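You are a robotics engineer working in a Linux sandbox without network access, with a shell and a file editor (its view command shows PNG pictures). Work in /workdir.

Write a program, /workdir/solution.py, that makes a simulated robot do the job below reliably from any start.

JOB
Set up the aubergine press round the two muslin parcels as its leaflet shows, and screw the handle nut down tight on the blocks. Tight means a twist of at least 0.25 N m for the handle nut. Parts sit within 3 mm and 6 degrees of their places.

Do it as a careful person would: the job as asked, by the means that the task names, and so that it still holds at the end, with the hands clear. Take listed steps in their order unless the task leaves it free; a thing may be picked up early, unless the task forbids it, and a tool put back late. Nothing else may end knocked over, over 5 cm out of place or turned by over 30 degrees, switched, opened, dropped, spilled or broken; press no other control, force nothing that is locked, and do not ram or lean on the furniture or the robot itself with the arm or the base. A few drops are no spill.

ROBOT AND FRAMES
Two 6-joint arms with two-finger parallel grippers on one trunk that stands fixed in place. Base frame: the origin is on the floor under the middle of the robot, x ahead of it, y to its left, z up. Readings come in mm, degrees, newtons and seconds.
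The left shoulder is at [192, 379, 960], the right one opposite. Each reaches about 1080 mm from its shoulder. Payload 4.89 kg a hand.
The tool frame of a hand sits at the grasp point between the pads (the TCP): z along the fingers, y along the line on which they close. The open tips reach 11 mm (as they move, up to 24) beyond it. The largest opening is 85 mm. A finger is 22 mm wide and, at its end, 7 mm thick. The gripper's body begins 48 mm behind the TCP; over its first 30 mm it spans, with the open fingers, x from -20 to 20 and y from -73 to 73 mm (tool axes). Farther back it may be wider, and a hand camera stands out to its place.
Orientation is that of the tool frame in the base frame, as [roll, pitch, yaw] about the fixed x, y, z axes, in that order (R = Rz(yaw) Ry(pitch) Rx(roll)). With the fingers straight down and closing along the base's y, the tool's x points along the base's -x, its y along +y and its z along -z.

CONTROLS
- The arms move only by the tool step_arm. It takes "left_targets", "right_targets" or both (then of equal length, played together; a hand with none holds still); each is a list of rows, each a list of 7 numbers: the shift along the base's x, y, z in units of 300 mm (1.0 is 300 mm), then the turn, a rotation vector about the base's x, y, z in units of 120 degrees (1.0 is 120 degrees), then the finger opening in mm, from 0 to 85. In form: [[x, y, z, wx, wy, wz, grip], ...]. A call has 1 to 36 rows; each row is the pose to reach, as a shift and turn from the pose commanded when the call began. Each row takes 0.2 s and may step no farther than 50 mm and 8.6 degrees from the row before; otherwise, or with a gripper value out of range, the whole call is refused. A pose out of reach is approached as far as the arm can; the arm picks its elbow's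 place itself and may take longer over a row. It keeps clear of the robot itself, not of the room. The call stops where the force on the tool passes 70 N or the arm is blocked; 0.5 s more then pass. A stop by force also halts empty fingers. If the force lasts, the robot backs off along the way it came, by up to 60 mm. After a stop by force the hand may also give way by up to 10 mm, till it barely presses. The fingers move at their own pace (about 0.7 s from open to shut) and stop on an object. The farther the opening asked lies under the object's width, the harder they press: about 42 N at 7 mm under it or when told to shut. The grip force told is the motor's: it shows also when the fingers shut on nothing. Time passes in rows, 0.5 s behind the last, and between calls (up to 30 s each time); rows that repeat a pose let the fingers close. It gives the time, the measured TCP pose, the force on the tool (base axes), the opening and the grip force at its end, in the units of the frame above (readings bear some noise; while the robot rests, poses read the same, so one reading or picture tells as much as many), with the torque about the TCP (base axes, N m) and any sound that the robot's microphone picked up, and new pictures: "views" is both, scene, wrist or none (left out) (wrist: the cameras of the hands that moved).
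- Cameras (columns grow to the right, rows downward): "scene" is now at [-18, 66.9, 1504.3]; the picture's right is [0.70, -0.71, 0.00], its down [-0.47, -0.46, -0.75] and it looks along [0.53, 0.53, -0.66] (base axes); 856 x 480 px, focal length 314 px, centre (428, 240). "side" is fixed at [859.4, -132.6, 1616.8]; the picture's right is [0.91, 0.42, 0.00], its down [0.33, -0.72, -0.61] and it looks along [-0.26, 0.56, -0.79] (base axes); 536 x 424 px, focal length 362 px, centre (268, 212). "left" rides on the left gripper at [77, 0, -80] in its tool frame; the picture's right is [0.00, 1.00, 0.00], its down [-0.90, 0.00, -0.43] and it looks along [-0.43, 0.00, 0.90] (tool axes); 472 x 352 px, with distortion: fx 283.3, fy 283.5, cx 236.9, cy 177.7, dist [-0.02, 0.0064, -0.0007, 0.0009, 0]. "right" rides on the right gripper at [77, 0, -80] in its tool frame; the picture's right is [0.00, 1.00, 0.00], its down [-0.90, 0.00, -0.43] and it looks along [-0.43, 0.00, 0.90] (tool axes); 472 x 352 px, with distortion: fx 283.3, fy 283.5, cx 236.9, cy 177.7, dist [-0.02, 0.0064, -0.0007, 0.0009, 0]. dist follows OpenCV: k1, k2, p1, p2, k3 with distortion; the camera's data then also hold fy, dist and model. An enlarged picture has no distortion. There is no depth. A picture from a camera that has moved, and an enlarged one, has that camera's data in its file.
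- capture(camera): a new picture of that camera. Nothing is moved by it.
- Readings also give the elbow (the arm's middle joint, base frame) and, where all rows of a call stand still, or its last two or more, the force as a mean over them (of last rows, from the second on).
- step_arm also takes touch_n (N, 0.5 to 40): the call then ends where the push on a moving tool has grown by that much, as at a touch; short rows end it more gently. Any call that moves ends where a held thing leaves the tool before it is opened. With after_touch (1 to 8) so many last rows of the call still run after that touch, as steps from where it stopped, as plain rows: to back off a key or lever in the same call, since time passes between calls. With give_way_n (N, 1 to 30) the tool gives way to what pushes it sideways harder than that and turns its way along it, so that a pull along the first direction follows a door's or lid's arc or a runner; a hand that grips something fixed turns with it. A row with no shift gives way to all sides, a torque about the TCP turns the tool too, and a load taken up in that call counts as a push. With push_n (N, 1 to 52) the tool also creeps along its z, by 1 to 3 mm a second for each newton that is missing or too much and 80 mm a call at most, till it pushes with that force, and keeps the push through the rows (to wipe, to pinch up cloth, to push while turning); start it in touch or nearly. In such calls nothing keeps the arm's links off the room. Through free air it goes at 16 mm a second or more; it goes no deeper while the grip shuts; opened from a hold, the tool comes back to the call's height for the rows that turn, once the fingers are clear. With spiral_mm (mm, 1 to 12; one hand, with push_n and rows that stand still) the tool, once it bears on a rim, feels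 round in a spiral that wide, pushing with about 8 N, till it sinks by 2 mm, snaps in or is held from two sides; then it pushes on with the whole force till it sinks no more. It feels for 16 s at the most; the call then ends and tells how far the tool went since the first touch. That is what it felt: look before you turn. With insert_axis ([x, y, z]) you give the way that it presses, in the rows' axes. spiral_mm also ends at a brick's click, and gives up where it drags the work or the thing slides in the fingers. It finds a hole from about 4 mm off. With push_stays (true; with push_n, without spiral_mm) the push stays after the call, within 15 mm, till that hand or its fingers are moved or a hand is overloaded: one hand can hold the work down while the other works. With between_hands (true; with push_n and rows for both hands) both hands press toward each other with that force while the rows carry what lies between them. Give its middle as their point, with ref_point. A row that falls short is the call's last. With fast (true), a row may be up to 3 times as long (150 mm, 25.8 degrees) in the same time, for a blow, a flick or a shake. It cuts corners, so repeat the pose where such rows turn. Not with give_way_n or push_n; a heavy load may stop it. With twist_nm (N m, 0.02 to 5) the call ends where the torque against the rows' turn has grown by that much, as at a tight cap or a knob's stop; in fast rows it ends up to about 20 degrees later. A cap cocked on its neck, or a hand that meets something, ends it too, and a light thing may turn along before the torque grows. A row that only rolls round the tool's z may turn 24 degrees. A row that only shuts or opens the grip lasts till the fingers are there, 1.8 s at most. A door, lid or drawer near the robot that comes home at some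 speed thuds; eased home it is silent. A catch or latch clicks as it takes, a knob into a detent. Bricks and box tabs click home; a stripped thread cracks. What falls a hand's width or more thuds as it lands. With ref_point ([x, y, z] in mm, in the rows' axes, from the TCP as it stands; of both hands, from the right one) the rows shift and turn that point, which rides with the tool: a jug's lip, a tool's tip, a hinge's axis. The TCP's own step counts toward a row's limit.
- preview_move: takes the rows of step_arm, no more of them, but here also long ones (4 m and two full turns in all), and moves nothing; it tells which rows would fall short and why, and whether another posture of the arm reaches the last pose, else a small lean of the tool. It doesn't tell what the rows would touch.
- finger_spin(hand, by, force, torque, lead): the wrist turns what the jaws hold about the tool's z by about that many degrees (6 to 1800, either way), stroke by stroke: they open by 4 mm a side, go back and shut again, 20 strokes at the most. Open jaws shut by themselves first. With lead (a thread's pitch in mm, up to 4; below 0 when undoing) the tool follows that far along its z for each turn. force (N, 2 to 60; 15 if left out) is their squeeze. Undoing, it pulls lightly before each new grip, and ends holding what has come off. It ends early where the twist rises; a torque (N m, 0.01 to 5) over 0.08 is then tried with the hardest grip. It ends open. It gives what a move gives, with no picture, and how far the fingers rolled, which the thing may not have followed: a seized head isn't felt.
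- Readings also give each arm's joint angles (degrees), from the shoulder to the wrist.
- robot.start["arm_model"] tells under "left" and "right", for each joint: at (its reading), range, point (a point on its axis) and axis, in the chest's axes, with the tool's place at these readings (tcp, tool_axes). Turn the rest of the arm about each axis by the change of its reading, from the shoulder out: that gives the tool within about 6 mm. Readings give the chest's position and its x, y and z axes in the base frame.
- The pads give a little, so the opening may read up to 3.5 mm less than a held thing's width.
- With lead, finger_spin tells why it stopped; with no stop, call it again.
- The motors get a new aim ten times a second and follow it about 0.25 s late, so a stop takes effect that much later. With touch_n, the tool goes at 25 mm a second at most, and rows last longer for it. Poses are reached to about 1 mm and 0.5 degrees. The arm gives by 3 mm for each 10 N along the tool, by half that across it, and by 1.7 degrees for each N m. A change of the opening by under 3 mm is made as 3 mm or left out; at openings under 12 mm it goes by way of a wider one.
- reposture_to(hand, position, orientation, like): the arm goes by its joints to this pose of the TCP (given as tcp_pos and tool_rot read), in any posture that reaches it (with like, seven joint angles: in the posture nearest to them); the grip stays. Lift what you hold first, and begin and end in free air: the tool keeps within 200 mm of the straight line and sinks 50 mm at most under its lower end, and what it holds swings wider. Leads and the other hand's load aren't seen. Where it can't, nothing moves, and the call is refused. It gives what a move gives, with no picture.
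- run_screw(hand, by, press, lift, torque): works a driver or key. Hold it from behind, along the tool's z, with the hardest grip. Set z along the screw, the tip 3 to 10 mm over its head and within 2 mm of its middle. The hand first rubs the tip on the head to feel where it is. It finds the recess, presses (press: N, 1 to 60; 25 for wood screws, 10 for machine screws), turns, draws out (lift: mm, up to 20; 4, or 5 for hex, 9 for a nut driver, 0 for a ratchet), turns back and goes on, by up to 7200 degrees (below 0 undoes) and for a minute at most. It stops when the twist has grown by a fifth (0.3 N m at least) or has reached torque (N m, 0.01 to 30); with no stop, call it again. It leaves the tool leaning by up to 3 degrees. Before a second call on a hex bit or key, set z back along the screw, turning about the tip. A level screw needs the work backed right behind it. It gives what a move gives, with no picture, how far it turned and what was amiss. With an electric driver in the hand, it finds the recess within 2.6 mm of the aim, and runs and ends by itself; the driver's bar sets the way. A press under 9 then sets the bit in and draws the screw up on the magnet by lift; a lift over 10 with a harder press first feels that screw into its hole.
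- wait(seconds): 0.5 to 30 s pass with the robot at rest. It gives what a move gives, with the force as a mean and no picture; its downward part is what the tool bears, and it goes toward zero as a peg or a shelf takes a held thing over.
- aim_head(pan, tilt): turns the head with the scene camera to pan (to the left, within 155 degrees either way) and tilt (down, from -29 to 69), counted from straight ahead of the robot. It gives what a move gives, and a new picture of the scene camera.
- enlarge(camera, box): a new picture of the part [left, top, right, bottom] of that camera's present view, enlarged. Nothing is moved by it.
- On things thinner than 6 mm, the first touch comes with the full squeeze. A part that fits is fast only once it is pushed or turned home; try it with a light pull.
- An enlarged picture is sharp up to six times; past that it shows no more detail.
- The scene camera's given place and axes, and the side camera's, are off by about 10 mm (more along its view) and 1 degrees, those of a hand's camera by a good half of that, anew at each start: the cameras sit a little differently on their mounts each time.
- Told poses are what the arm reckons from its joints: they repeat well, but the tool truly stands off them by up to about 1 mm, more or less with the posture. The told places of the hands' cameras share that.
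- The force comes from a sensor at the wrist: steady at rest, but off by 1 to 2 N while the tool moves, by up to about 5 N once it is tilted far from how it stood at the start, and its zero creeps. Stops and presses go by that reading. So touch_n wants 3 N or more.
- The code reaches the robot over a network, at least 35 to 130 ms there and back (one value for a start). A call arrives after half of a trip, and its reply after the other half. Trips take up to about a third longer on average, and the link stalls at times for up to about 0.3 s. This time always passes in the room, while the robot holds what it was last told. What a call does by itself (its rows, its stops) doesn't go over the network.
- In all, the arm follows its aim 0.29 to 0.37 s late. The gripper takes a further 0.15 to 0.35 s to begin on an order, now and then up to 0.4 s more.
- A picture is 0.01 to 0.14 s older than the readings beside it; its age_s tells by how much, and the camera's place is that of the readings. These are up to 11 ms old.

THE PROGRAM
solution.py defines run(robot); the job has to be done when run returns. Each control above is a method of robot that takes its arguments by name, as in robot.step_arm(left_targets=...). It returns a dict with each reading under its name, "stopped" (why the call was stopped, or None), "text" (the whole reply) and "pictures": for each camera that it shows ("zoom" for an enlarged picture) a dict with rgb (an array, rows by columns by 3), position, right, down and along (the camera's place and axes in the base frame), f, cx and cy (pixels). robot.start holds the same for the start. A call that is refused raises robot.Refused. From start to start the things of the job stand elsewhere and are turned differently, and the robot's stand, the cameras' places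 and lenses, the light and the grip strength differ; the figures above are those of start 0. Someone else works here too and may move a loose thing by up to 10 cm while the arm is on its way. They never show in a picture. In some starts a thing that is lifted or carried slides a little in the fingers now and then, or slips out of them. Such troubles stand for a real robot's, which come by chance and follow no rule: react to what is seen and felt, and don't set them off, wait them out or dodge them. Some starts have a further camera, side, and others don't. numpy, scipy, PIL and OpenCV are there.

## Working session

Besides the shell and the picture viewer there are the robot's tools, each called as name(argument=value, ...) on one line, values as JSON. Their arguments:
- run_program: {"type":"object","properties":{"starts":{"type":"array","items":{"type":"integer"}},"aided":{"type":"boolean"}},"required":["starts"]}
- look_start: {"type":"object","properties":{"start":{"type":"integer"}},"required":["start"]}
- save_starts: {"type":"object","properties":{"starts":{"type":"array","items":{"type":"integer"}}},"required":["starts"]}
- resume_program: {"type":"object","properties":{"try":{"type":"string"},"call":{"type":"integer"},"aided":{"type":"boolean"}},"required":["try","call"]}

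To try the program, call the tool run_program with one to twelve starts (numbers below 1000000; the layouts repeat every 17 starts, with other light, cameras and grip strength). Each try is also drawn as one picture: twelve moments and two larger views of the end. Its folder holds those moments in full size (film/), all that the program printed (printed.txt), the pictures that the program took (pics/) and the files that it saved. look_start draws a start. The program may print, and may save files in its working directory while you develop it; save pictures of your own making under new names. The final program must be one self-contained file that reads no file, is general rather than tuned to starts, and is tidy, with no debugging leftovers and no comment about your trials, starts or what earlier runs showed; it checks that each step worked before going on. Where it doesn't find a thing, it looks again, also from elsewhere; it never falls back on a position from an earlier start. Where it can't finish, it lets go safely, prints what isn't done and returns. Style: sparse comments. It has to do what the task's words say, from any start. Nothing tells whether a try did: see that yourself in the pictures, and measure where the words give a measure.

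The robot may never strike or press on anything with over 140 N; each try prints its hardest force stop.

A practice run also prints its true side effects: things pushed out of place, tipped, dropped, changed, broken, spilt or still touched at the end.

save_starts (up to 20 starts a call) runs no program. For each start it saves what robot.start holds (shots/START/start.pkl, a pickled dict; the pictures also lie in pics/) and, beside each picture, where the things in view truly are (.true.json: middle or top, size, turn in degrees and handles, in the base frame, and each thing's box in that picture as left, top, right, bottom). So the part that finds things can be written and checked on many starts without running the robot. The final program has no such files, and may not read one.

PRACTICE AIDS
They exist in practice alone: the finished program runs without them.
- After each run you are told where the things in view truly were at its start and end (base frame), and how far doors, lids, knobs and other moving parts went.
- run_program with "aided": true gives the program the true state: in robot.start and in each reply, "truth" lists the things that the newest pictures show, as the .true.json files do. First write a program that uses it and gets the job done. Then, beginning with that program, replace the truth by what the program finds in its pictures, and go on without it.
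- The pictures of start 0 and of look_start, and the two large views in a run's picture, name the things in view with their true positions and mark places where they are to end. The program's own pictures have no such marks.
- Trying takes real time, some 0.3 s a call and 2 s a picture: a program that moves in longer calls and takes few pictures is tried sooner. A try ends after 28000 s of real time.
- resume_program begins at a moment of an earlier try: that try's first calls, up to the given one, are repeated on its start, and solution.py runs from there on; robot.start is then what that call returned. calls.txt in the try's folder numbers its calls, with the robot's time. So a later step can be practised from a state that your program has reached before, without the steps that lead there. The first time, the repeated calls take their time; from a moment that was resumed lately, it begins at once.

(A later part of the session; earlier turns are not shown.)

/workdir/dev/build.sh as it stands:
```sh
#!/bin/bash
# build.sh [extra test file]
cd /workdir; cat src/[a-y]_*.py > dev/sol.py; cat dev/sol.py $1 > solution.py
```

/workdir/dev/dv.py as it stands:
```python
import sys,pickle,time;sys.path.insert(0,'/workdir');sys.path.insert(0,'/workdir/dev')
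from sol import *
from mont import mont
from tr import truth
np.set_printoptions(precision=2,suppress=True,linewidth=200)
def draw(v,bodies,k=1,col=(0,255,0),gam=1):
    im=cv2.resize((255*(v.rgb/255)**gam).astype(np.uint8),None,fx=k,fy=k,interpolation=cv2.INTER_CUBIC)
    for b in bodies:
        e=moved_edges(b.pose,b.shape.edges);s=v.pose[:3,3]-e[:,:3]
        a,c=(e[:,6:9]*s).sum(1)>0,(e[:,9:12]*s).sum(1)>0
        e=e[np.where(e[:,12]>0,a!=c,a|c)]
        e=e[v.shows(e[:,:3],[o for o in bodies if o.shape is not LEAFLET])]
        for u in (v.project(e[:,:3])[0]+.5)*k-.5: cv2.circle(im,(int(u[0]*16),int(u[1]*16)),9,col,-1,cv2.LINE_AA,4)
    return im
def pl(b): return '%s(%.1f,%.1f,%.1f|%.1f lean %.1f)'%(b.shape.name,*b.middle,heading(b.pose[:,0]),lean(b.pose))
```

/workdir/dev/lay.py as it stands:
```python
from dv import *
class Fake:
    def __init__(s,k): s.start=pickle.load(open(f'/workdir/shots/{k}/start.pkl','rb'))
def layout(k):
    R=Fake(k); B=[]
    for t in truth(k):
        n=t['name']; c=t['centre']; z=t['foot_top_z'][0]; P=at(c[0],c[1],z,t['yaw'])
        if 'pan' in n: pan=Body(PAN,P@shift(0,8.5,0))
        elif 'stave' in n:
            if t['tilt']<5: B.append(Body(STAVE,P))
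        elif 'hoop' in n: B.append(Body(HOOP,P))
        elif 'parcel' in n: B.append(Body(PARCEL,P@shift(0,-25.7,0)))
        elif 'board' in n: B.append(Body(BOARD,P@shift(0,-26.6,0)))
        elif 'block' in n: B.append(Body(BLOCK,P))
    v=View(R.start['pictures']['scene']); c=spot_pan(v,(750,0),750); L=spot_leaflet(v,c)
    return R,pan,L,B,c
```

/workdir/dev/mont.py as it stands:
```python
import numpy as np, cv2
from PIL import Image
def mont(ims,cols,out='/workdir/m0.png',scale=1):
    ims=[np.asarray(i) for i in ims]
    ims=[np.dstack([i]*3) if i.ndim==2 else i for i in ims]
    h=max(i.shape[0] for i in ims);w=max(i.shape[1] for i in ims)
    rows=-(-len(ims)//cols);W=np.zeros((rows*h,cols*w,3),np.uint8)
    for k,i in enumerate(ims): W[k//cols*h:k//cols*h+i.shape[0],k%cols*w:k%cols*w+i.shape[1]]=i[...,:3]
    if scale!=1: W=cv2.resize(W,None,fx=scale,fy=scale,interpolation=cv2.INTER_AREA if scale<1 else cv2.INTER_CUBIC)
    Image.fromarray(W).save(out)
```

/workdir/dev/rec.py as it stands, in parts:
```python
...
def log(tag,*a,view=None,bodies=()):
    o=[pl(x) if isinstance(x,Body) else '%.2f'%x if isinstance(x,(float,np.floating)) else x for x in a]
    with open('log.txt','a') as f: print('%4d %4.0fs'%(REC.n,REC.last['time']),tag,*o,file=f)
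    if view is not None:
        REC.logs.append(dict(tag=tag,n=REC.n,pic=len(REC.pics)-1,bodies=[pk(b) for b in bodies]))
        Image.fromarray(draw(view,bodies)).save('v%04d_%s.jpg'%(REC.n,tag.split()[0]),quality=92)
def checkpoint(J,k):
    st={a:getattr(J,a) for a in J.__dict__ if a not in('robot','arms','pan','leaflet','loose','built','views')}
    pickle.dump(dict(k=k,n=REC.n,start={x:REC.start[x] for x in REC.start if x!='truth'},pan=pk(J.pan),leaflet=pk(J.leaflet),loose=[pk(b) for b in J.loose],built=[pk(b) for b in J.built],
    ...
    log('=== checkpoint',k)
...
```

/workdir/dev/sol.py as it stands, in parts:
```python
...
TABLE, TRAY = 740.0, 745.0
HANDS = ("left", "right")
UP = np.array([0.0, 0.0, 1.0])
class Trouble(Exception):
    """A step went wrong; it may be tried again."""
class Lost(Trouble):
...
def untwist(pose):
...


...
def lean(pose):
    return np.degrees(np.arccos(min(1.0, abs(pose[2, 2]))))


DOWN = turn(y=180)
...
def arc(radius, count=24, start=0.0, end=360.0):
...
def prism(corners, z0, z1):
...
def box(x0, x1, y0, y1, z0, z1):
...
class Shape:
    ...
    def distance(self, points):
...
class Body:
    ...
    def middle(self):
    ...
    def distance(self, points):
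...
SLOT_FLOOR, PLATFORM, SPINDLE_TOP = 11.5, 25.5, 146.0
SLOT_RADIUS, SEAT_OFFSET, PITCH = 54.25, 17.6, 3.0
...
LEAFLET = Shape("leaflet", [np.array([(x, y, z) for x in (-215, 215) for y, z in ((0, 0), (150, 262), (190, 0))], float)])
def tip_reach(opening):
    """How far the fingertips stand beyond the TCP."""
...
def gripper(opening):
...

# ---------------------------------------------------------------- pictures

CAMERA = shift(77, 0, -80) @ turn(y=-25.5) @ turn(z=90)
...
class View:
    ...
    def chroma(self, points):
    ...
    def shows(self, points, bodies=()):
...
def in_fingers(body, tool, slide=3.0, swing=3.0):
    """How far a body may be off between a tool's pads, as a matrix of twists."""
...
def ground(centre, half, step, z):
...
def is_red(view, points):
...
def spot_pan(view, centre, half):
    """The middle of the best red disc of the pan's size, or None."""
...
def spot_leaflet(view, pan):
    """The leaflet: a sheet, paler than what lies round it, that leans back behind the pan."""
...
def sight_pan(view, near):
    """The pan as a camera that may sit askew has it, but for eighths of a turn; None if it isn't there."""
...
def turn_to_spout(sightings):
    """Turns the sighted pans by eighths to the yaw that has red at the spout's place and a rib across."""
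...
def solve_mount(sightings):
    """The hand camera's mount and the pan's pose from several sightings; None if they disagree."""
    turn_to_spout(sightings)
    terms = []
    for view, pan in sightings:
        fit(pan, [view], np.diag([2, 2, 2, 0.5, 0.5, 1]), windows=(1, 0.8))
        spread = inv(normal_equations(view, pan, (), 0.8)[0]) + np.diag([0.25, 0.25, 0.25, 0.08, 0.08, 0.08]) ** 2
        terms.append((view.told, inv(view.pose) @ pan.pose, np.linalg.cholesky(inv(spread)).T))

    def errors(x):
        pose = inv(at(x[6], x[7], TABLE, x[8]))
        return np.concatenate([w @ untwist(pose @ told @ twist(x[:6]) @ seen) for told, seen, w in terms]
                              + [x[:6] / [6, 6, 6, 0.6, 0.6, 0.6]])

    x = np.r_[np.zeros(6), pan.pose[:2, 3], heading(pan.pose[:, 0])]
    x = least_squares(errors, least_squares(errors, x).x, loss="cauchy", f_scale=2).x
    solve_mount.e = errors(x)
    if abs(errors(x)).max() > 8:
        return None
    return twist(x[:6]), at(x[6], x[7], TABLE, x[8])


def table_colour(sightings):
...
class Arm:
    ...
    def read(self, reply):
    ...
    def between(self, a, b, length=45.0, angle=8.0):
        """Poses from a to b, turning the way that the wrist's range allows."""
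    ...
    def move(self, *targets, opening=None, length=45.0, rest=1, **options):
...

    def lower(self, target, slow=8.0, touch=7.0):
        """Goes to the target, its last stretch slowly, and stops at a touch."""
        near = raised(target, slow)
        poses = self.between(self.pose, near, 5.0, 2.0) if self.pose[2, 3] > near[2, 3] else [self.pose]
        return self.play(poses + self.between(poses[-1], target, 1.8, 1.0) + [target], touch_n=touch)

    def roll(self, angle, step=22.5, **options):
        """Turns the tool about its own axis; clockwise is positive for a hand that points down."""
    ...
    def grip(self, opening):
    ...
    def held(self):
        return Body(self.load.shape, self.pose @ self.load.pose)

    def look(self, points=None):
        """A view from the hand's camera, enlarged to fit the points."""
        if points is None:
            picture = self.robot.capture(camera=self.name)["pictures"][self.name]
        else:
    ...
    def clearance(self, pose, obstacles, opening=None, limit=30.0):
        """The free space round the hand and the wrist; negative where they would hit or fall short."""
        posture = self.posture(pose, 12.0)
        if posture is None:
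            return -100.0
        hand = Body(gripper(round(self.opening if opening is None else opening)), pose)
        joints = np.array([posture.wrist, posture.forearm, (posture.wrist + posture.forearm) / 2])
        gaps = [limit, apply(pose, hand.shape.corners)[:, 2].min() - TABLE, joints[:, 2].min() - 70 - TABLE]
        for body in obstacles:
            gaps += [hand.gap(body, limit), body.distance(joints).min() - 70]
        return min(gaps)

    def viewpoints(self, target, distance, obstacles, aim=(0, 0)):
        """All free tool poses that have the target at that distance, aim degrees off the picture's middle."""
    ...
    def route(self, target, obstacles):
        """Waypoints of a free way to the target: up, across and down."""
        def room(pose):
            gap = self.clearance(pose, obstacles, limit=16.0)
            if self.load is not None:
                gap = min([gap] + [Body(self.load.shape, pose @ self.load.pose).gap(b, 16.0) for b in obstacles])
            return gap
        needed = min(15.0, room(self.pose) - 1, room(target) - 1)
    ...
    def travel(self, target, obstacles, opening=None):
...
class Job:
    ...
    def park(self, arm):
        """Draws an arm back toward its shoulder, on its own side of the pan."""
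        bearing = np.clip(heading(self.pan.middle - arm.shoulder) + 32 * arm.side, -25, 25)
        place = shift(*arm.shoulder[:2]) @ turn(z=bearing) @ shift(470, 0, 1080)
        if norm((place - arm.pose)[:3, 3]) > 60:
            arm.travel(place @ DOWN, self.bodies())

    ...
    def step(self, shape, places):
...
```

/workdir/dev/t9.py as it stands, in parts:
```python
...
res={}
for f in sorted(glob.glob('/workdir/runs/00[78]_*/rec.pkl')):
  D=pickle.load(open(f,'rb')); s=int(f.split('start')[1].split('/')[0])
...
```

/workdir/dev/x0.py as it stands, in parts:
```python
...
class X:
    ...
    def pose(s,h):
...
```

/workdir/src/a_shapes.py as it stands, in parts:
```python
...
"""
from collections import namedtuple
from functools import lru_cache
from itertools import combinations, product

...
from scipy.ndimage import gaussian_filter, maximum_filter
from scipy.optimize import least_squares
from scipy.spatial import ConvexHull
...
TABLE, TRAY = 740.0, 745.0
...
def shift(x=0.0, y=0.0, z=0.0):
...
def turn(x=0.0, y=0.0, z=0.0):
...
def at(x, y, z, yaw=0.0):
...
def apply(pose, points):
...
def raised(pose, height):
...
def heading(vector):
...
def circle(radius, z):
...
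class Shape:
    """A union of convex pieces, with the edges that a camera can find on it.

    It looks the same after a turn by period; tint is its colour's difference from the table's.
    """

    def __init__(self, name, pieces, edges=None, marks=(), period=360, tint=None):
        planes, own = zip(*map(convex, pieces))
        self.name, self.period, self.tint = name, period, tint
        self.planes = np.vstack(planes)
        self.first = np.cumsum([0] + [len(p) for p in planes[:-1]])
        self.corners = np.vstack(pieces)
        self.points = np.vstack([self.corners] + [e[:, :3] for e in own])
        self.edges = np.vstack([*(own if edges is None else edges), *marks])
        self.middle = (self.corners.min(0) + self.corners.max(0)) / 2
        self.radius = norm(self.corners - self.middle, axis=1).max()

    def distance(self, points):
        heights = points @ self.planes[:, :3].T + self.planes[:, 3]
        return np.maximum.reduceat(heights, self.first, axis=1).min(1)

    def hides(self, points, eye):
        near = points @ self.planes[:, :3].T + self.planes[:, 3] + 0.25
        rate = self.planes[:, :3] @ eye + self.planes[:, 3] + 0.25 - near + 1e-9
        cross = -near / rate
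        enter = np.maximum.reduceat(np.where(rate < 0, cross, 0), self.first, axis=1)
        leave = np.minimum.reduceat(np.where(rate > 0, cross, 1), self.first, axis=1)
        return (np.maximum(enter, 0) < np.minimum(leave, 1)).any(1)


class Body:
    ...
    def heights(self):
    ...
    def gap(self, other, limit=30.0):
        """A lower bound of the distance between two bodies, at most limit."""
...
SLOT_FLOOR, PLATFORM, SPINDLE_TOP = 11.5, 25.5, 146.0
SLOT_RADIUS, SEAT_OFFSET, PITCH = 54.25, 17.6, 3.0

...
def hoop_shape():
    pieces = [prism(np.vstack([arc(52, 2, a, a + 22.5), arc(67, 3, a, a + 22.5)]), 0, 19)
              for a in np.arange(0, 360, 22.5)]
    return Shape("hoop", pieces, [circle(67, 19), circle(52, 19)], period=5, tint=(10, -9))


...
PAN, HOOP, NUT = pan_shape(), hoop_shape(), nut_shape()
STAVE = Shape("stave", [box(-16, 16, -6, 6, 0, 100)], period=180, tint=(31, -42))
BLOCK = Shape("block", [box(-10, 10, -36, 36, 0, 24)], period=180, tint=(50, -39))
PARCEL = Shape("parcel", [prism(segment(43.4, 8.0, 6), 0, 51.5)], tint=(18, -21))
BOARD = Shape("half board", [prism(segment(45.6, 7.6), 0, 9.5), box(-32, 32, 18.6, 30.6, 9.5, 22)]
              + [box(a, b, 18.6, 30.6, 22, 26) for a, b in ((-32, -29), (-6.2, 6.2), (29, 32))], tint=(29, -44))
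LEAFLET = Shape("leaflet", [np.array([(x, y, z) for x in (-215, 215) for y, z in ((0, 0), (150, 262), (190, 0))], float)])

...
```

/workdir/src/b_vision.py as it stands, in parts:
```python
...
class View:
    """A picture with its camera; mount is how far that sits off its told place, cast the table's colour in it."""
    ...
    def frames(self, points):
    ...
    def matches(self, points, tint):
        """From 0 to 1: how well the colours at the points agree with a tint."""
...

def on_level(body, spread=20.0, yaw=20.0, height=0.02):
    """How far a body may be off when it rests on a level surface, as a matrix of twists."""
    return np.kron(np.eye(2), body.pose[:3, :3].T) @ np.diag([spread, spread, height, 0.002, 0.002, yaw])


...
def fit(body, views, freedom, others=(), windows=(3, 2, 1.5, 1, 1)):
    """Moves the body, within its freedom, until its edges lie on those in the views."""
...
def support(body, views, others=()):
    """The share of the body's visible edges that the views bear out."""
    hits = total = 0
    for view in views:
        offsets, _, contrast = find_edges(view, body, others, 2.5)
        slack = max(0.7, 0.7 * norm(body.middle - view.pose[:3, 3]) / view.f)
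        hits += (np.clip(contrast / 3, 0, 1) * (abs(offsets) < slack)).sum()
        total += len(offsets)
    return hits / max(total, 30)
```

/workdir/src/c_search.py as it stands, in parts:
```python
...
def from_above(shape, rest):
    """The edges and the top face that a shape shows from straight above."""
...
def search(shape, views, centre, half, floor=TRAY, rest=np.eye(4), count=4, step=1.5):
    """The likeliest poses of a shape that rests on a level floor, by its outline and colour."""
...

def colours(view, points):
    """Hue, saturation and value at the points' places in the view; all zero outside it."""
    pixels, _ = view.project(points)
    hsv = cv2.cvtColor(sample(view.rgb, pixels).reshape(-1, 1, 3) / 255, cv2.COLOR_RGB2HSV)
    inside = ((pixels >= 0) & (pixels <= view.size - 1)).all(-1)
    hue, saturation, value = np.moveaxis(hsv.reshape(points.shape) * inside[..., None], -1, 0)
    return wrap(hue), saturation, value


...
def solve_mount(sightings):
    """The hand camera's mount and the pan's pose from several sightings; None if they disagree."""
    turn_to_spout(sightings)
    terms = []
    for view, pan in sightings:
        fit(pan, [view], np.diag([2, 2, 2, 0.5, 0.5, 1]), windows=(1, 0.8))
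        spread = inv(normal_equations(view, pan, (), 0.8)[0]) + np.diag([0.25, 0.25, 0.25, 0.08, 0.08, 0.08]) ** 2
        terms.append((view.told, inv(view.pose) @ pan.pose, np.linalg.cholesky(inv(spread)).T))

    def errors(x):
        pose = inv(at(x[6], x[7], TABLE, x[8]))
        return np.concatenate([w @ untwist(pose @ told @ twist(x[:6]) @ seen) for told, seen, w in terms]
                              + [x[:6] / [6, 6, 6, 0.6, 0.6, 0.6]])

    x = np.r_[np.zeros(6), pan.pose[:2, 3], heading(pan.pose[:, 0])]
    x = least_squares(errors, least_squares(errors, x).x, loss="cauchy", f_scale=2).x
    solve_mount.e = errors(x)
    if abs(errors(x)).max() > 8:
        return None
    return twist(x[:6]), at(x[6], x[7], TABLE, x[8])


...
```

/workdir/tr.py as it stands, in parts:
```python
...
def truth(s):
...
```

View /workdir/m0.png

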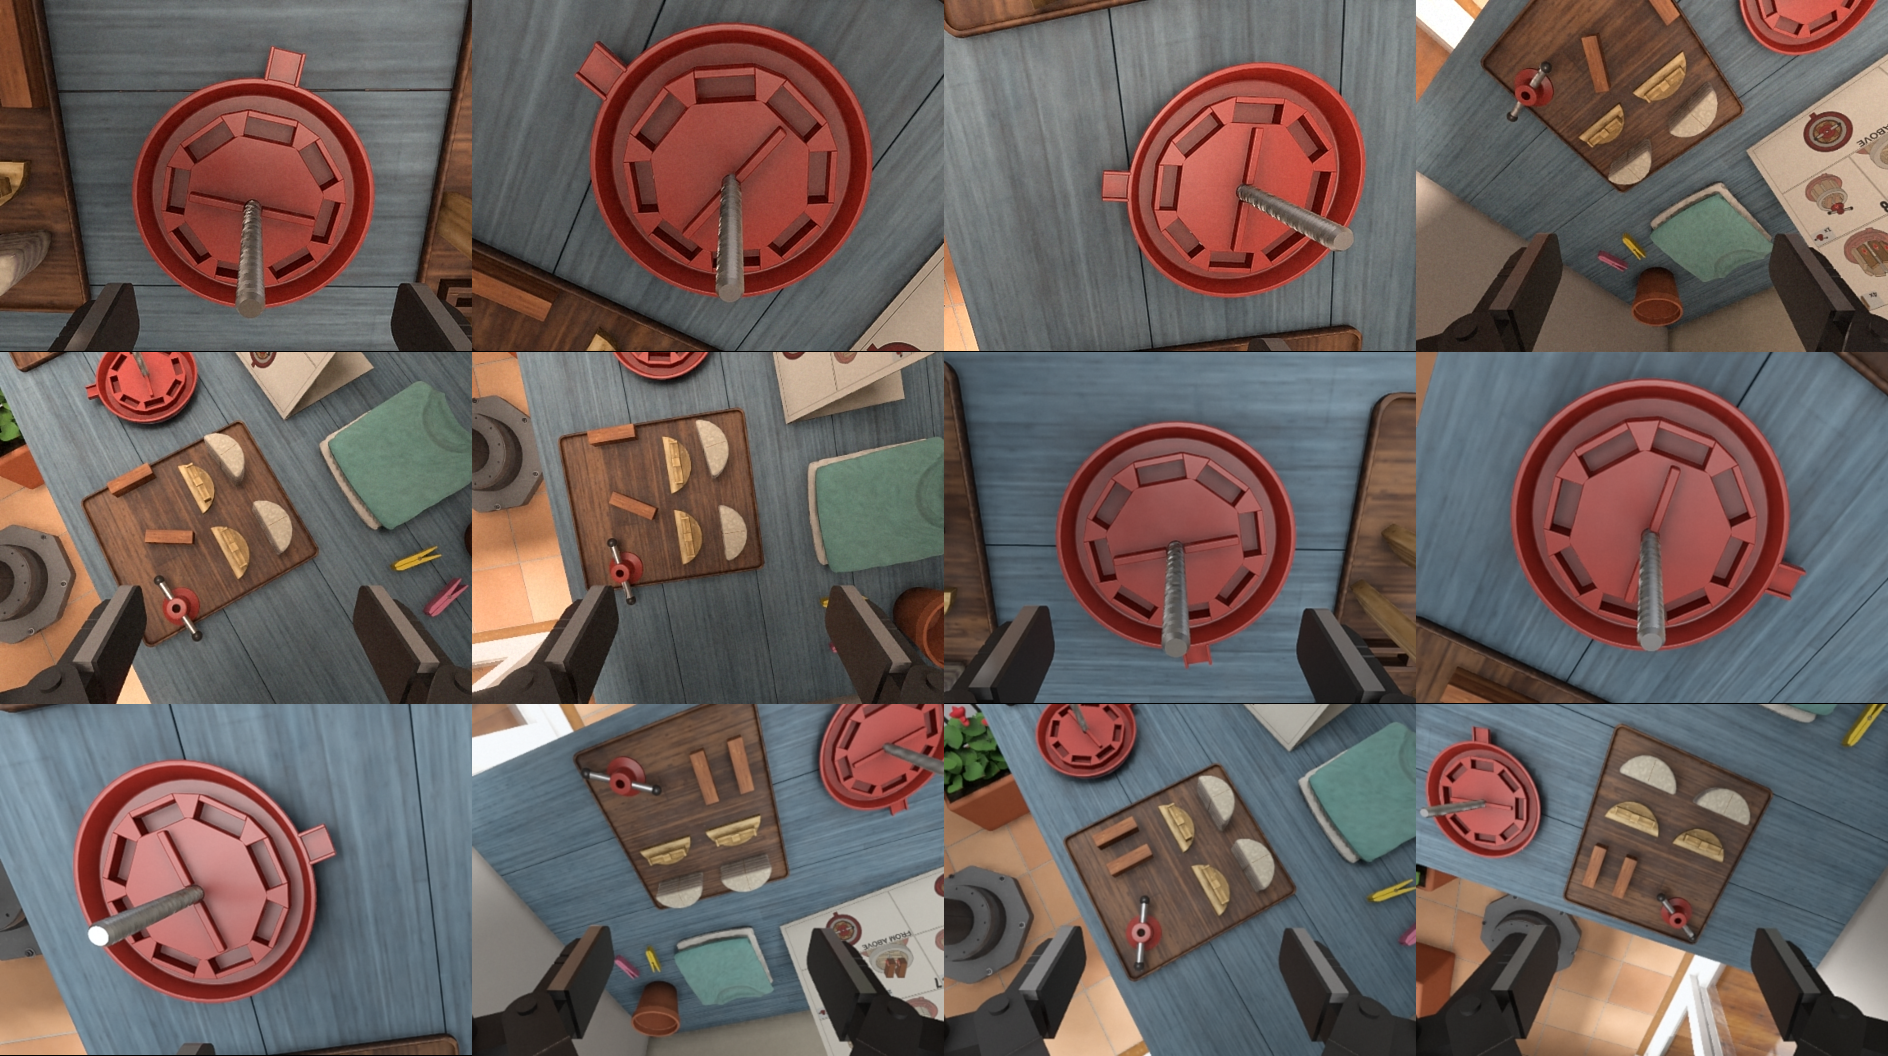

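```bash
cd /workdir && cat > /tmp/a.py <<'E'
import sys,glob;sys.path.insert(0,'/workdir/dev')
from dv import *
ims=[]
for r in sorted(glob.glob('/workdir/runs/00[78]_*')):
    D=pickle.load(open(f'{r}/rec.pkl','rb'))
    P=[p['pic']['rgb'] for p in D['pics'] if p['tag']=='survey-1']
    if len(P)<2: print('none',r); continue
    im=P[1].copy(); cv2.putText(im,r[-7:],(4,16),0,.55,(255,255,0),2); ims.append(im)
mont(ims[:9],3)
E
python3 /tmp/a.py
```

```text
none /workdir/runs/007_start7
```

View /workdir/m0.png

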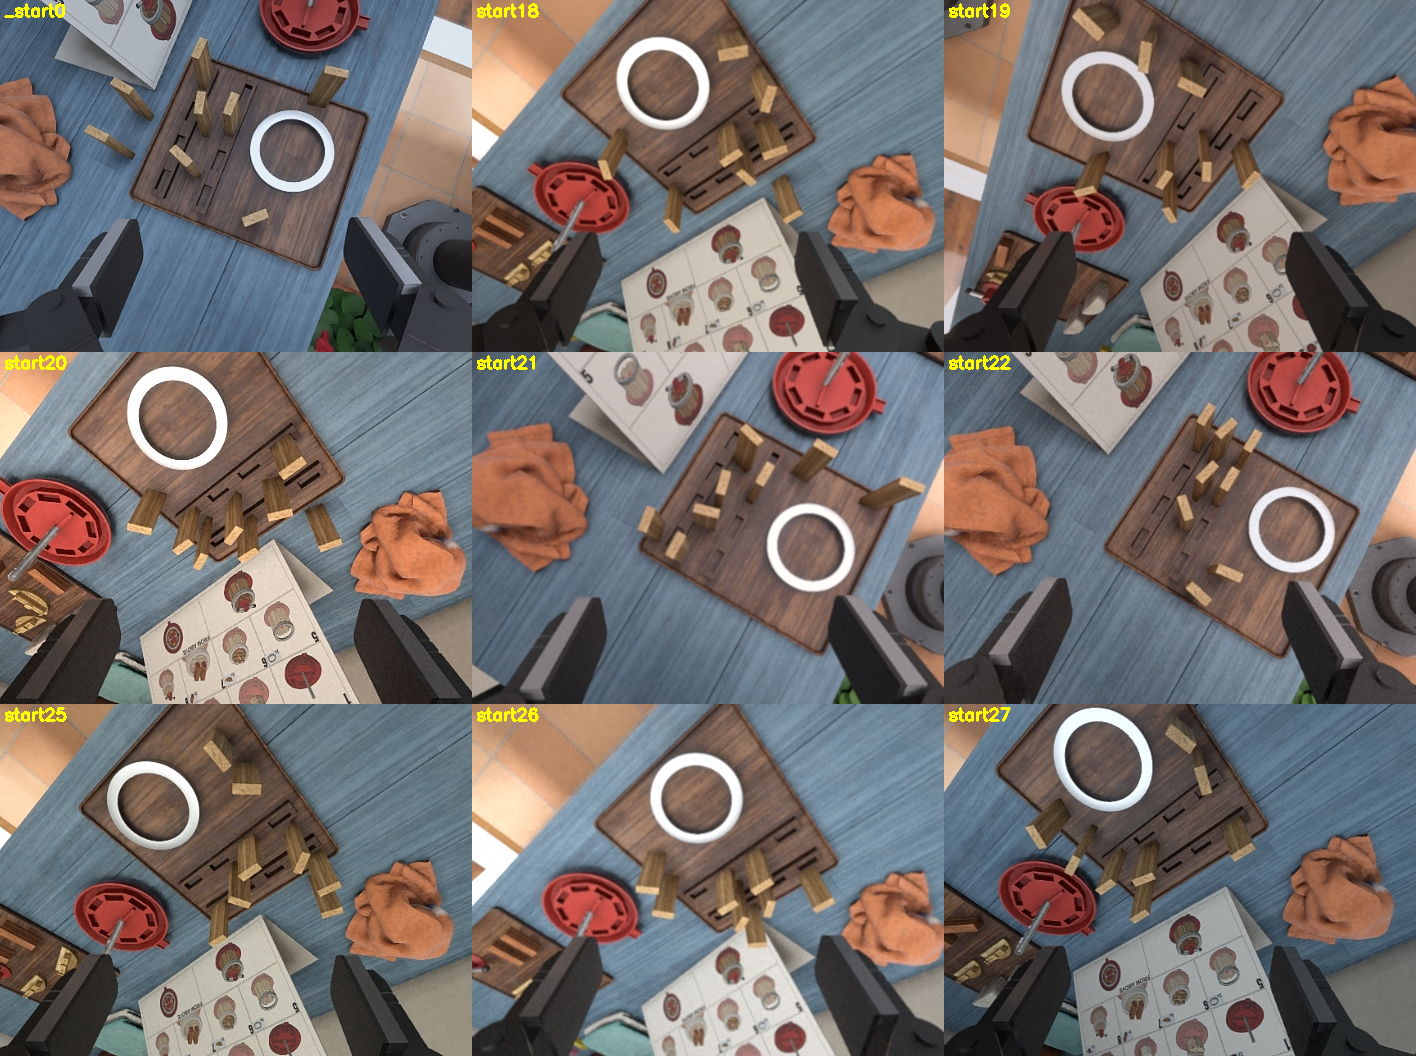

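```bash
cd /workdir && cp -r src /workdir/dev/src_old && python3 - <<'E'
import re
def sub(f,a,b,n=1):
    s=open(f).read(); assert a in s,(f,a); open(f,'w').write(s.replace(a,b) if n==0 else s.replace(a,b,n))
f='src/a_shapes.py'
sub(f,"from scipy.optimize import least_squares","from scipy.optimize import least_squares, linear_sum_assignment")
sub(f,"from itertools import combinations, product","from itertools import product")
sub(f,"from collections import namedtuple","from collections import Counter, namedtuple")
sub(f,'''    It looks the same after a turn by period; tint is its colour's difference from the table's.
    """

    def __init__(self, name, pieces, edges=None, marks=(), period=360, tint=None):
        planes, own = zip(*map(convex, pieces))
        self.name, self.period, self.tint = name, period, tint''','''    It looks the same after a turn by period; tint is its colour's difference from the table's,
    slack how far its true edges may lie off these.
    """

    def __init__(self, name, pieces, edges=None, marks=(), period=360, tint=None, slack=0.7):
        planes, own = zip(*map(convex, pieces))
        self.name, self.period, self.tint, self.slack = name, period, tint, slack''')
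sub(f,"self.points = np.vstack([self.corners] + [e[:, :3] for e in own])","self.points = np.vstack([self.corners] + [e[:, :3] for e in own] + [p.mean(0) for p in pieces])")
sub(f,"SLOT_RADIUS, SEAT_OFFSET, PITCH = 54.25, 17.6, 3.0","SLOT_RADIUS, SEAT_OFFSET = 54.25, 17.6")
sub(f,"[circle(67, 19), circle(52, 19)]","[circle(66.1, 19), circle(51.4, 19)]")
sub(f,"tint=(18, -21))","tint=(18, -21), slack=1.2)")
sub(f,"for x in (-215, 215) for y, z in ((0, 0), (150, 262), (190, 0))], float)])","for x in (-225, 225) for y, z in ((-12, 0), (142, 268), (200, 0))], float)])")
f='src/b_vision.py'
sub(f,"slack = max(0.7, 0.7 * norm","slack = max(body.shape.slack, 0.7 * norm")
sub(f,'''def on_level(body, spread=20.0, yaw=20.0, height=0.02):
    """How far a body may be off when it rests on a level surface, as a matrix of twists."""
    return np.kron(np.eye(2), body.pose[:3, :3].T) @ np.diag([spread, spread, height, 0.002, 0.002, yaw])''','''def on_level(body, spread=3.0, yaw=5.0, height=0.02, tilt=0.002):
    """How far a body may be off when it rests on a level surface, as a matrix of twists."""
    return np.kron(np.eye(2), body.pose[:3, :3].T) @ np.diag([spread, spread, height, tilt, tilt, yaw])''')
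f='src/c_search.py'
sub(f,"    solve_mount.e = errors(x)\n","")
sub(f,'''def colours(view, points):''','''def likeness(body, rest, views, others=()):
    """From 0 to 1: how well a resting body's edges and colour agree with the views."""
    face = apply(body.pose @ inv(rest), from_above(body.shape, rest)[1])
    colour = sum(v.matches(face, body.shape.tint).sum() for v in views) / max(sum(v.frames(face).sum() for v in views), 1)
    return colour * support(body, views, others)


def colours(view, points):''')
E
cat > /tmp/a.py <<'E'
import sys,glob;sys.path.insert(0,'/workdir/dev')
from dv import *
C=pickle.load(open('/workdir/dev/cal.pkl','rb')); T={s:truth(s) for s in range(17)}
def resting(shape,rot):
    p=rot@shift(*-shape.middle); return raised(p,-Body(shape,p).heights[0])
I=np.eye(4)
R={STAVE:[I,resting(STAVE,turn(x=90)),resting(STAVE,turn(y=90))],BLOCK:[I,resting(BLOCK,turn(y=90))],HOOP:[I],PARCEL:[I],BOARD:[I],NUT:[I]}
K={STAVE: 8, HOOP: 1, PARCEL: 2, BOARD: 2, BLOCK: 2, NUT: 1}
res={}
for f in sorted(glob.glob('/workdir/runs/00[78]_*/rec.pkl')):
  D=pickle.load(open(f,'rb')); s=int(f.split('start')[1].split('/')[0])
  for side in(-1,1):
    P=[p for p in D['pics'] if p['tag']=='survey%d'%side]
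    if not P: continue
    m,pan,cast=C[s,P[0]['cam']]
    V=[View(p['pic'],m,p['w'],cast) for p in P]
    c=apply(at(*pan[:2,3],TABLE,heading(D['leaflet'][:,0])),(side*265,45,0))
    known=[Body(PAN,pan)]; t=time.time()
    exp=(STAVE,HOOP) if side<0 else (PARCEL,BOARD,BLOCK,NUT)
    F=[]
    for sh in K:
      for j,rest in enumerate(R[sh]):
        for k,b in enumerate(search(sh,V,c,280,rest=rest,count=K[sh]+3)):
            fit(b,V,on_level(b,3,5,3),windows=(3,2,1.5)); F.append((likeness(b,rest,V),b,j))
    F.sort(key=lambda x:-x[0]); n={sh:0 for sh in K}; rest_=[]
    for l,b,j in F:
        if j==0 and b.shape in exp and n[b.shape]<K[b.shape] and all(b.gap(o)>-2 for o in known):
            n[b.shape]+=1; known.append(b); res.setdefault((b.shape.name,0,'true'),[]).append((l,b.heights[0]))
        else: rest_.append((l,b,j))
    for l,b,j in rest_:
        res.setdefault((b.shape.name,j,'free' if all(b.gap(o)>-2 for o in known) else 'overlap'),[]).append((l,b.heights[0]))
    print(s,side,'%.0fs'%(time.time()-t),end='; ')
print()
for k,v in sorted(res.items()): print(k,len(v),'min',np.min(v,0),'med',np.median(v,0),'max',np.max(v,0))
E
dev/build.sh; python3 /tmp/a.py
```

```text
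0 -1 15s; 0 1 14s; 7 1 14s; 18 -1 15s; 18 1 15s; 19 -1 15s; 19 1 16s; 20 -1 14s; 20 1 14s; 21 -1 14s; 21 1 14s; 22 -1 14s; 22 1 14s; 25 -1 14s; 25 1 15s; 26 -1 15s; 26 1 16s; 27 -1 15s; 27 1 15s; 
('block', 0, 'free') 52 min [  0.15 738.03] med [  0.2  744.46] max [  0.35 749.07]
('block', 0, 'overlap') 23 min [  0.12 742.  ] med [  0.22 745.09] max [  0.46 747.81]
('block', 0, 'true') 20 min [  0.71 741.55] med [  0.82 743.82] max [  0.88 744.62]
('block', 1, 'free') 61 min [  0.13 740.4 ] med [  0.22 744.92] max [  0.4  747.88]
('block', 1, 'overlap') 34 min [  0.14 741.41] med [  0.43 745.97] max [  0.64 747.89]
('half board', 0, 'free') 17 min [  0.06 742.13] med [  0.09 744.3 ] max [  0.11 747.42]
('half board', 0, 'overlap') 53 min [  0.05 741.97] med [  0.26 745.06] max [  0.45 747.21]
('half board', 0, 'true') 20 min [  0.54 744.08] med [  0.64 745.15] max [  0.69 746.  ]
('handle nut', 0, 'overlap') 66 min [  0.16 743.11] med [  0.24 745.03] max [  0.34 746.56]
('handle nut', 0, 'true') 10 min [  0.31 743.56] med [  0.37 744.65] max [  0.41 745.49]
('hoop', 0, 'free') 54 min [  0.08 742.26] med [  0.17 745.04] max [  0.36 746.79]
('hoop', 0, 'overlap') 6 min [  0.05 742.97] med [  0.11 745.35] max [  0.15 745.72]
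('hoop', 0, 'true') 9 min [  0.53 743.44] med [  0.75 744.25] max [  0.96 744.93]
('parcel', 0, 'free') 65 min [  0.08 741.17] med [  0.27 744.78] max [  0.49 746.9 ]
('parcel', 0, 'overlap') 10 min [  0.16 742.56] med [  0.27 744.97] max [  0.31 746.12]
('parcel', 0, 'true') 20 min [  0.65 740.47] med [  0.79 742.91] max [  0.85 744.21]
('stave', 0, 'free') 90 min [  0.07 741.96] med [  0.14 744.94] max [  0.24 748.83]
('stave', 0, 'overlap') 47 min [  0.11 742.98] med [  0.17 745.79] max [  0.28 749.08]
('stave', 0, 'true') 72 min [  0.51 740.04] med [  0.68 744.45] max [  0.82 745.36]
('stave', 1, 'free') 88 min [  0.09 737.66] med [  0.15 743.44] max [  0.23 751.  ]
('stave', 1, 'overlap') 121 min [  0.09 739.93] med [  0.21 744.08] max [  0.37 748.86]
('stave', 2, 'free') 73 min [  0.05 738.29] med [  0.11 744.23] max [  0.18 750.24]
('stave', 2, 'overlap') 136 min [  0.05 741.58] med [  0.2  744.93] max [  0.38 748.98]
```

```bash
cd /workdir && python3 - <<'E'
def sub(f,a,b,n=1):
    s=open(f).read(); assert a in s,(f,a); open(f,'w').write(s.replace(a,b) if n==0 else s.replace(a,b,n))
f='src/c_search.py'
sub(f,'''def colours(view, points):''','''def bare_table(points, views, bodies=()):
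    """For each point, how many views show bare table there and how many something else."""
    shown = np.array([v.shows(points, bodies) for v in views])
    plain = np.array([norm(v.chroma(points) - v.cast, axis=1) < 20 for v in views])
    return (shown & plain).sum(0), (shown & ~plain).sum(0)


def settle(body, views, others=()):
    """Puts a body down on the table or on a tray, whichever lies round it."""
    low = body.heights[0]
    grid = ground(body.middle, body.shape.radius + 8, 3, low + 1).reshape(-1, 3)
    table, tray = bare_table(grid[abs(body.distance(grid) - 5) < 2.5], views, [body, *others])
    body.pose = raised(body.pose, (TABLE if table.sum() > 0.8 * tray.sum() else TRAY) - low)


def colours(view, points):''')
sub(f,'''    """The hand camera's mount and the pan's pose from several sightings; None if they disagree."""
    turn_to_spout(sightings)''','''    """The hand camera's mount and the pan's pose from several sightings; None if they disagree."""
    turn_to_spout(sightings)''')

f='src/d_arm.py'
sub(f,'''    def lower(self, target, slow=8.0, touch=7.0):
        """Goes to the target, its last stretch slowly, and stops at a touch."""
        near = raised(target, slow)
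        poses = self.between(self.pose, near, 5.0, 2.0) if self.pose[2, 3] > near[2, 3] else [self.pose]
        return self.play(poses + self.between(poses[-1], target, 1.8, 1.0) + [target], touch_n=touch)
''','''    def lower(self, target, straight, slow=5.0, touch=7.0):
        """Goes to the target, straight down from that height and slowly at the end; stops at a touch."""
        above = raised(target, min(straight, self.pose[2, 3] - target[2, 3]))
        near = raised(target, min(slow, above[2, 3] - target[2, 3]))
        self.play(self.between(self.pose, above, 5.0, 2.0) + [above] + self.between(above, near, 5.0)
                  + self.between(near, target, 1.8) + [target], touch_n=touch)

    def feel_in(self):
        """Searches in a spiral for the seat of what the hand holds."""
        rows = [[0] * 6 + [self.opening]] * 2
        self.read(self.robot.step_arm(**{self.name + "_targets": rows}, push_n=8, spiral_mm=3, insert_axis=[0, 0, -1]))

    def rise(self, height):
        self.move(raised(self.pose, min(height, 15)), raised(self.pose, height), length=18)
''')
sub(f,'''        return Body(self.load.shape, self.pose @ self.load.pose)
''','''        return Body(self.load.shape, self.pose @ self.load.pose)

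    @property
    def gripping(self):
        return self.squeeze > 5 and self.width > self.opening + 2
''')
sub(f,"corners)[:, 2].min() - TABLE, joints","corners)[:, 2].min() + 3 - TABLE, joints")
sub(f,'''                gap = min([gap] + [Body(self.load.shape, pose @ self.load.pose).gap(b, 16.0) for b in obstacles])
''','''                load = Body(self.load.shape, pose @ self.load.pose)
                gap = min([gap, load.heights[0] - TABLE - 20] + [load.gap(body, 16.0) for body in obstacles])
''')
E
cat > src/e_grasps.py <<'E'


# ---------------------------------------------------------------- parts and grasps

Grasp = namedtuple("Grasp", "pose width cost")
Plan = namedtuple("Plan", "cost arm body start grasp opening goal")
Step = namedtuple("Step", "shape places")
Entry = namedtuple("Entry", "outward hover straight drop")
Part = namedtuple("Part", "count sure entry grasps rests flips")


def pinches(tips, yaw, tilt, width, cost=0.0):
    """Both ways round to have the fingertips at a point of a part, closing along its y turned by yaw."""
    pose = shift(*tips) @ turn(z=yaw) @ turn(y=tilt) @ DOWN @ shift(z=-tip_reach(width))
    return [Grasp(pose @ turn(z=roll), width, cost + abs(tilt) / 10) for roll in (0, 180)]


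def grasps_for(shape):
    """A positive tilt leans the hand toward the x that goes with the closing direction."""
    grasps = []
    for side in (-1, 1):
        if shape is STAVE:
            for tilt in (0, 10, 20, 30, 38)[side < 0:]:
                grasps += pinches((-13 * side * np.tan(np.radians(tilt)), 0, 83), 0, side * tilt, 12)
            for tilt in (45, 60):
                grasps += pinches((0, 0, 78), 0, side * tilt, 12, 3)
            for tilt in (0, 15, 30, 40, 50, 60)[side < 0:]:
                back = 11 * np.cos(np.radians(tilt)) - 5 if tilt >= 30 else -tilt / 5
                grasps += pinches((0, side * back, 78), 90, side * tilt, 32, 4)
        elif shape is PARCEL:
            for offset, tilt in ((19, 12), (18, 20), (17.5, 30)):
                grasps += pinches((side * offset, 25.3, 32), 0, side * tilt, 35.2)
        elif shape is HOOP:
            for yaw, tilt in product(range(0, 360, 15), (0, 10)[side < 0:]):
                grasps += pinches(apply(turn(z=yaw), (0, 59, 9 + tilt / 5)), yaw, side * tilt, 16, tilt / 5)
        elif shape is BOARD:
            for tilt in (0, 7, 14)[side < 0:]:
                grasps += pinches((0, 24.6, 22.5 + tilt / 10), 90, side * tilt, 12.4, tilt / 5)
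            for tilt in (0, 15, 30):
                grasps += pinches((side * 17, 24.6, 13 + tilt / 6), 0, side * tilt, 12, 5)
        elif shape is BLOCK:
            for tilt in (0, 10, -10, 20, -20):
                grasps += pinches((side * 4, 0, 14), 0, tilt, 72)
            for tilt in (35, 45, 55):
                grasps += pinches((side, 0, 13), 0, side * tilt, 72)
            for tilt in (0, 12, 24, -12):
                grasps += pinches((0, side * 21, 14), 90, side * tilt, 20, 1.0)
        else:
            for tilt in (0, 8)[side < 0:]:
                grasps += pinches((0, 0, 13 + tilt / 5), 0, side * tilt, 29.5, tilt / 4)
    return grasps


def part(shape, count, sure, entry, falls=(), flip=None):
    """What the job needs to know of a kind of part: falls turn it onto its other sides, flip onto itself."""
    centred = shift(*-shape.middle)
    rests = [raised(fall @ centred, -Body(shape, fall @ centred).heights[0]) for fall in falls]
    flips = [] if flip is None else [inv(centred) @ flip @ centred]
    return shape, Part(count, sure, Entry(*entry), grasps_for(shape), [np.eye(4), *rests], [np.eye(4), *flips])


KIT = dict([part(PARCEL, 2, 0.56, (25, 22, 10, 0)),
            part(STAVE, 8, 0.36, (12, 32, 20, 0), (turn(x=90), turn(y=90)), turn(y=180)),
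            part(HOOP, 1, 0.44, (0, 55, 50, 7)),
            part(BOARD, 2, 0.38, (8, 50, 44, 0)),
            part(BLOCK, 2, 0.54, (8, 28, 20, 0), (turn(y=90),), turn(y=180)),
            part(NUT, 1, 0.22, (0, 26, 20, 0))])
ROUND = (HOOP, NUT)
NUT_START, NUT_SEAT = 134.6, 123.5


def leaflet_steps():
    """Each step's shape with its equally good places in the pan's frame."""
    def turns(pose, step):
        return [pose @ turn(z=yaw) for yaw in range(0, 360, step)]
    steps = [Step(PARCEL, [turn(z=yaw) @ shift(0, 0.3, PLATFORM)]) for yaw in (0, 180)]
    steps += [Step(STAVE, turns(turn(z=yaw) @ at(SLOT_RADIUS, 0, SLOT_FLOOR, 90), 180)) for yaw in range(0, 360, 45)]
    steps += [Step(HOOP, turns(shift(z=96.5), 15))]
    steps += [Step(BOARD, [at(0, 0, 77.5, yaw)]) for yaw in (0, 180)]
    steps += [Step(BLOCK, turns(shift(x, 0, 99.5), 180)) for x in (-SEAT_OFFSET, SEAT_OFFSET)]
    return steps + [Step(NUT, turns(shift(z=NUT_START), 15))]


def misfit(body, goals):
    """How far a body's middle is off the nearest of the goals, and by what angle."""
    errors = [(body.middle - apply(goal, body.shape.middle), norm(untwist(inv(goal) @ body.pose)[3:])) for goal in goals]
    offset, angle = min(errors, key=lambda error: error[1])
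    return offset, lean(body.pose) if body.shape in ROUND else angle


def strain(arm, pose, rise):
    """A cost for a pose near the arm's limits; infinite if it, or the pose above it, is out of reach."""
    low = pose[2, 2] < -0.45 and arm.posture(pose, 16.0)
    high = low and arm.posture(raised(pose, rise), 16.0)
    if not high:
        return np.inf
    return max(0, 40 - min(low.bend, high.bend)) / 8 + max(0, abs(low.roll) - 110) / 40


def strains(arms, shape, poses):
    """The cost of holding a part at each pose, by each arm, with each grasp."""
    return np.array([[[strain(arm, pose @ grasp.pose, 60) + grasp.cost / 2 for grasp in KIT[shape].grasps]
                      for arm in arms] for pose in poses])


def twins(body):
    return [body.pose @ flip for flip in KIT[body.shape].flips]


def best_plan(arms, body, goals, obstacles, shunned):
    """The cheapest way for one arm to take a part and set it at one of the goals, or None."""
    starts, best = twins(body), None
    costs = strains(arms, body.shape, starts)[:, None] + strains(arms, body.shape, goals)
    for index in np.argsort(costs, axis=None)[:400]:
        start, goal, arm, grasp = np.unravel_index(index, costs.shape)
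        start, goal, arm, grasp = starts[start], goals[goal], arms[arm], KIT[body.shape].grasps[grasp]
        cost = costs.flat[index]
        if cost >= (best.cost if best else np.inf):
            break
        setting = arm.clearance(goal @ grasp.pose, obstacles, min(85, grasp.width + 4), 6.0)
        for play in (16, 12, 7) if setting >= 0 else ():
            opening = min(85, grasp.width + play)
            taking = arm.clearance(start @ grasp.pose, obstacles, opening, 6.0)
            if taking > 2:
                cost += (28 - taking - setting - play) / 4 + shunned[arm, id(grasp)]
                if best is None or cost < best.cost:
                    best = Plan(cost, arm, body, start, grasp, opening, goal)
                break
    return best


def relay_plan(arms, body, spots, goals, obstacles, shunned):
    """A plan that stands a part on one of the spots so that it can go on to a goal from there, or None."""
    stops = [at(*spot, TABLE, yaw) @ shift(*-body.shape.middle[:2]) for spot in spots
             for yaw in range(0, body.shape.period, 30)]
    if not stops:
        return None
    costs = strains(arms, body.shape, stops)
    there, onward = (strains(arms, body.shape, poses).min(0) + costs for poses in (twins(body), goals))
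    costs = there.min((1, 2)) + onward.min((1, 2))
    found = []
    for k in np.argsort(costs)[:40]:
        if costs[k] >= min([cost for cost, _ in found], default=np.inf) - 1:
            break
        first = best_plan(arms, body, [stops[k]], obstacles, shunned)
        second = first and best_plan(arms, Body(body.shape, stops[k]), goals, obstacles, Counter())
        if second:
            found.append((first.cost + second.cost, first))
    return min(found, key=lambda option: option[0])[1] if found else None
E
cat > src/f_job.py <<'E'


# ---------------------------------------------------------------- the bench

class Bench:
    """Knows where things are, and looks for them."""

    def __init__(self, robot):
        self.robot = robot
        self.arms = [Arm(robot, name) for name in HANDS]
        self.pan = self.leaflet = self.frame = None
        self.loose, self.built, self.views, self.refuted = [], {}, [], []

    def bodies(self, *without):
        known = (self.pan, self.leaflet, *self.loose, *self.built.values())
        return [body for body in known if body is not None and body not in without]

    def missing(self, shape):
        return KIT[shape].count - sum(body.shape is shape for body in self.bodies())

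    @property
    def ready(self):
        return [arm for arm in self.arms if arm.calibrated]

    def park(self, arm):
        """Draws an arm back toward its shoulder, on its own side of the pan."""
        bearing = 0 if self.pan is None else heading(self.pan.middle - arm.shoulder)
        place = shift(*arm.shoulder[:2]) @ turn(z=np.clip(bearing + 32 * arm.side, -25, 25)) @ shift(470, 0, 1080)
        if norm((place - arm.pose)[:3, 3]) > 60:
            arm.travel(place @ DOWN, self.bodies())

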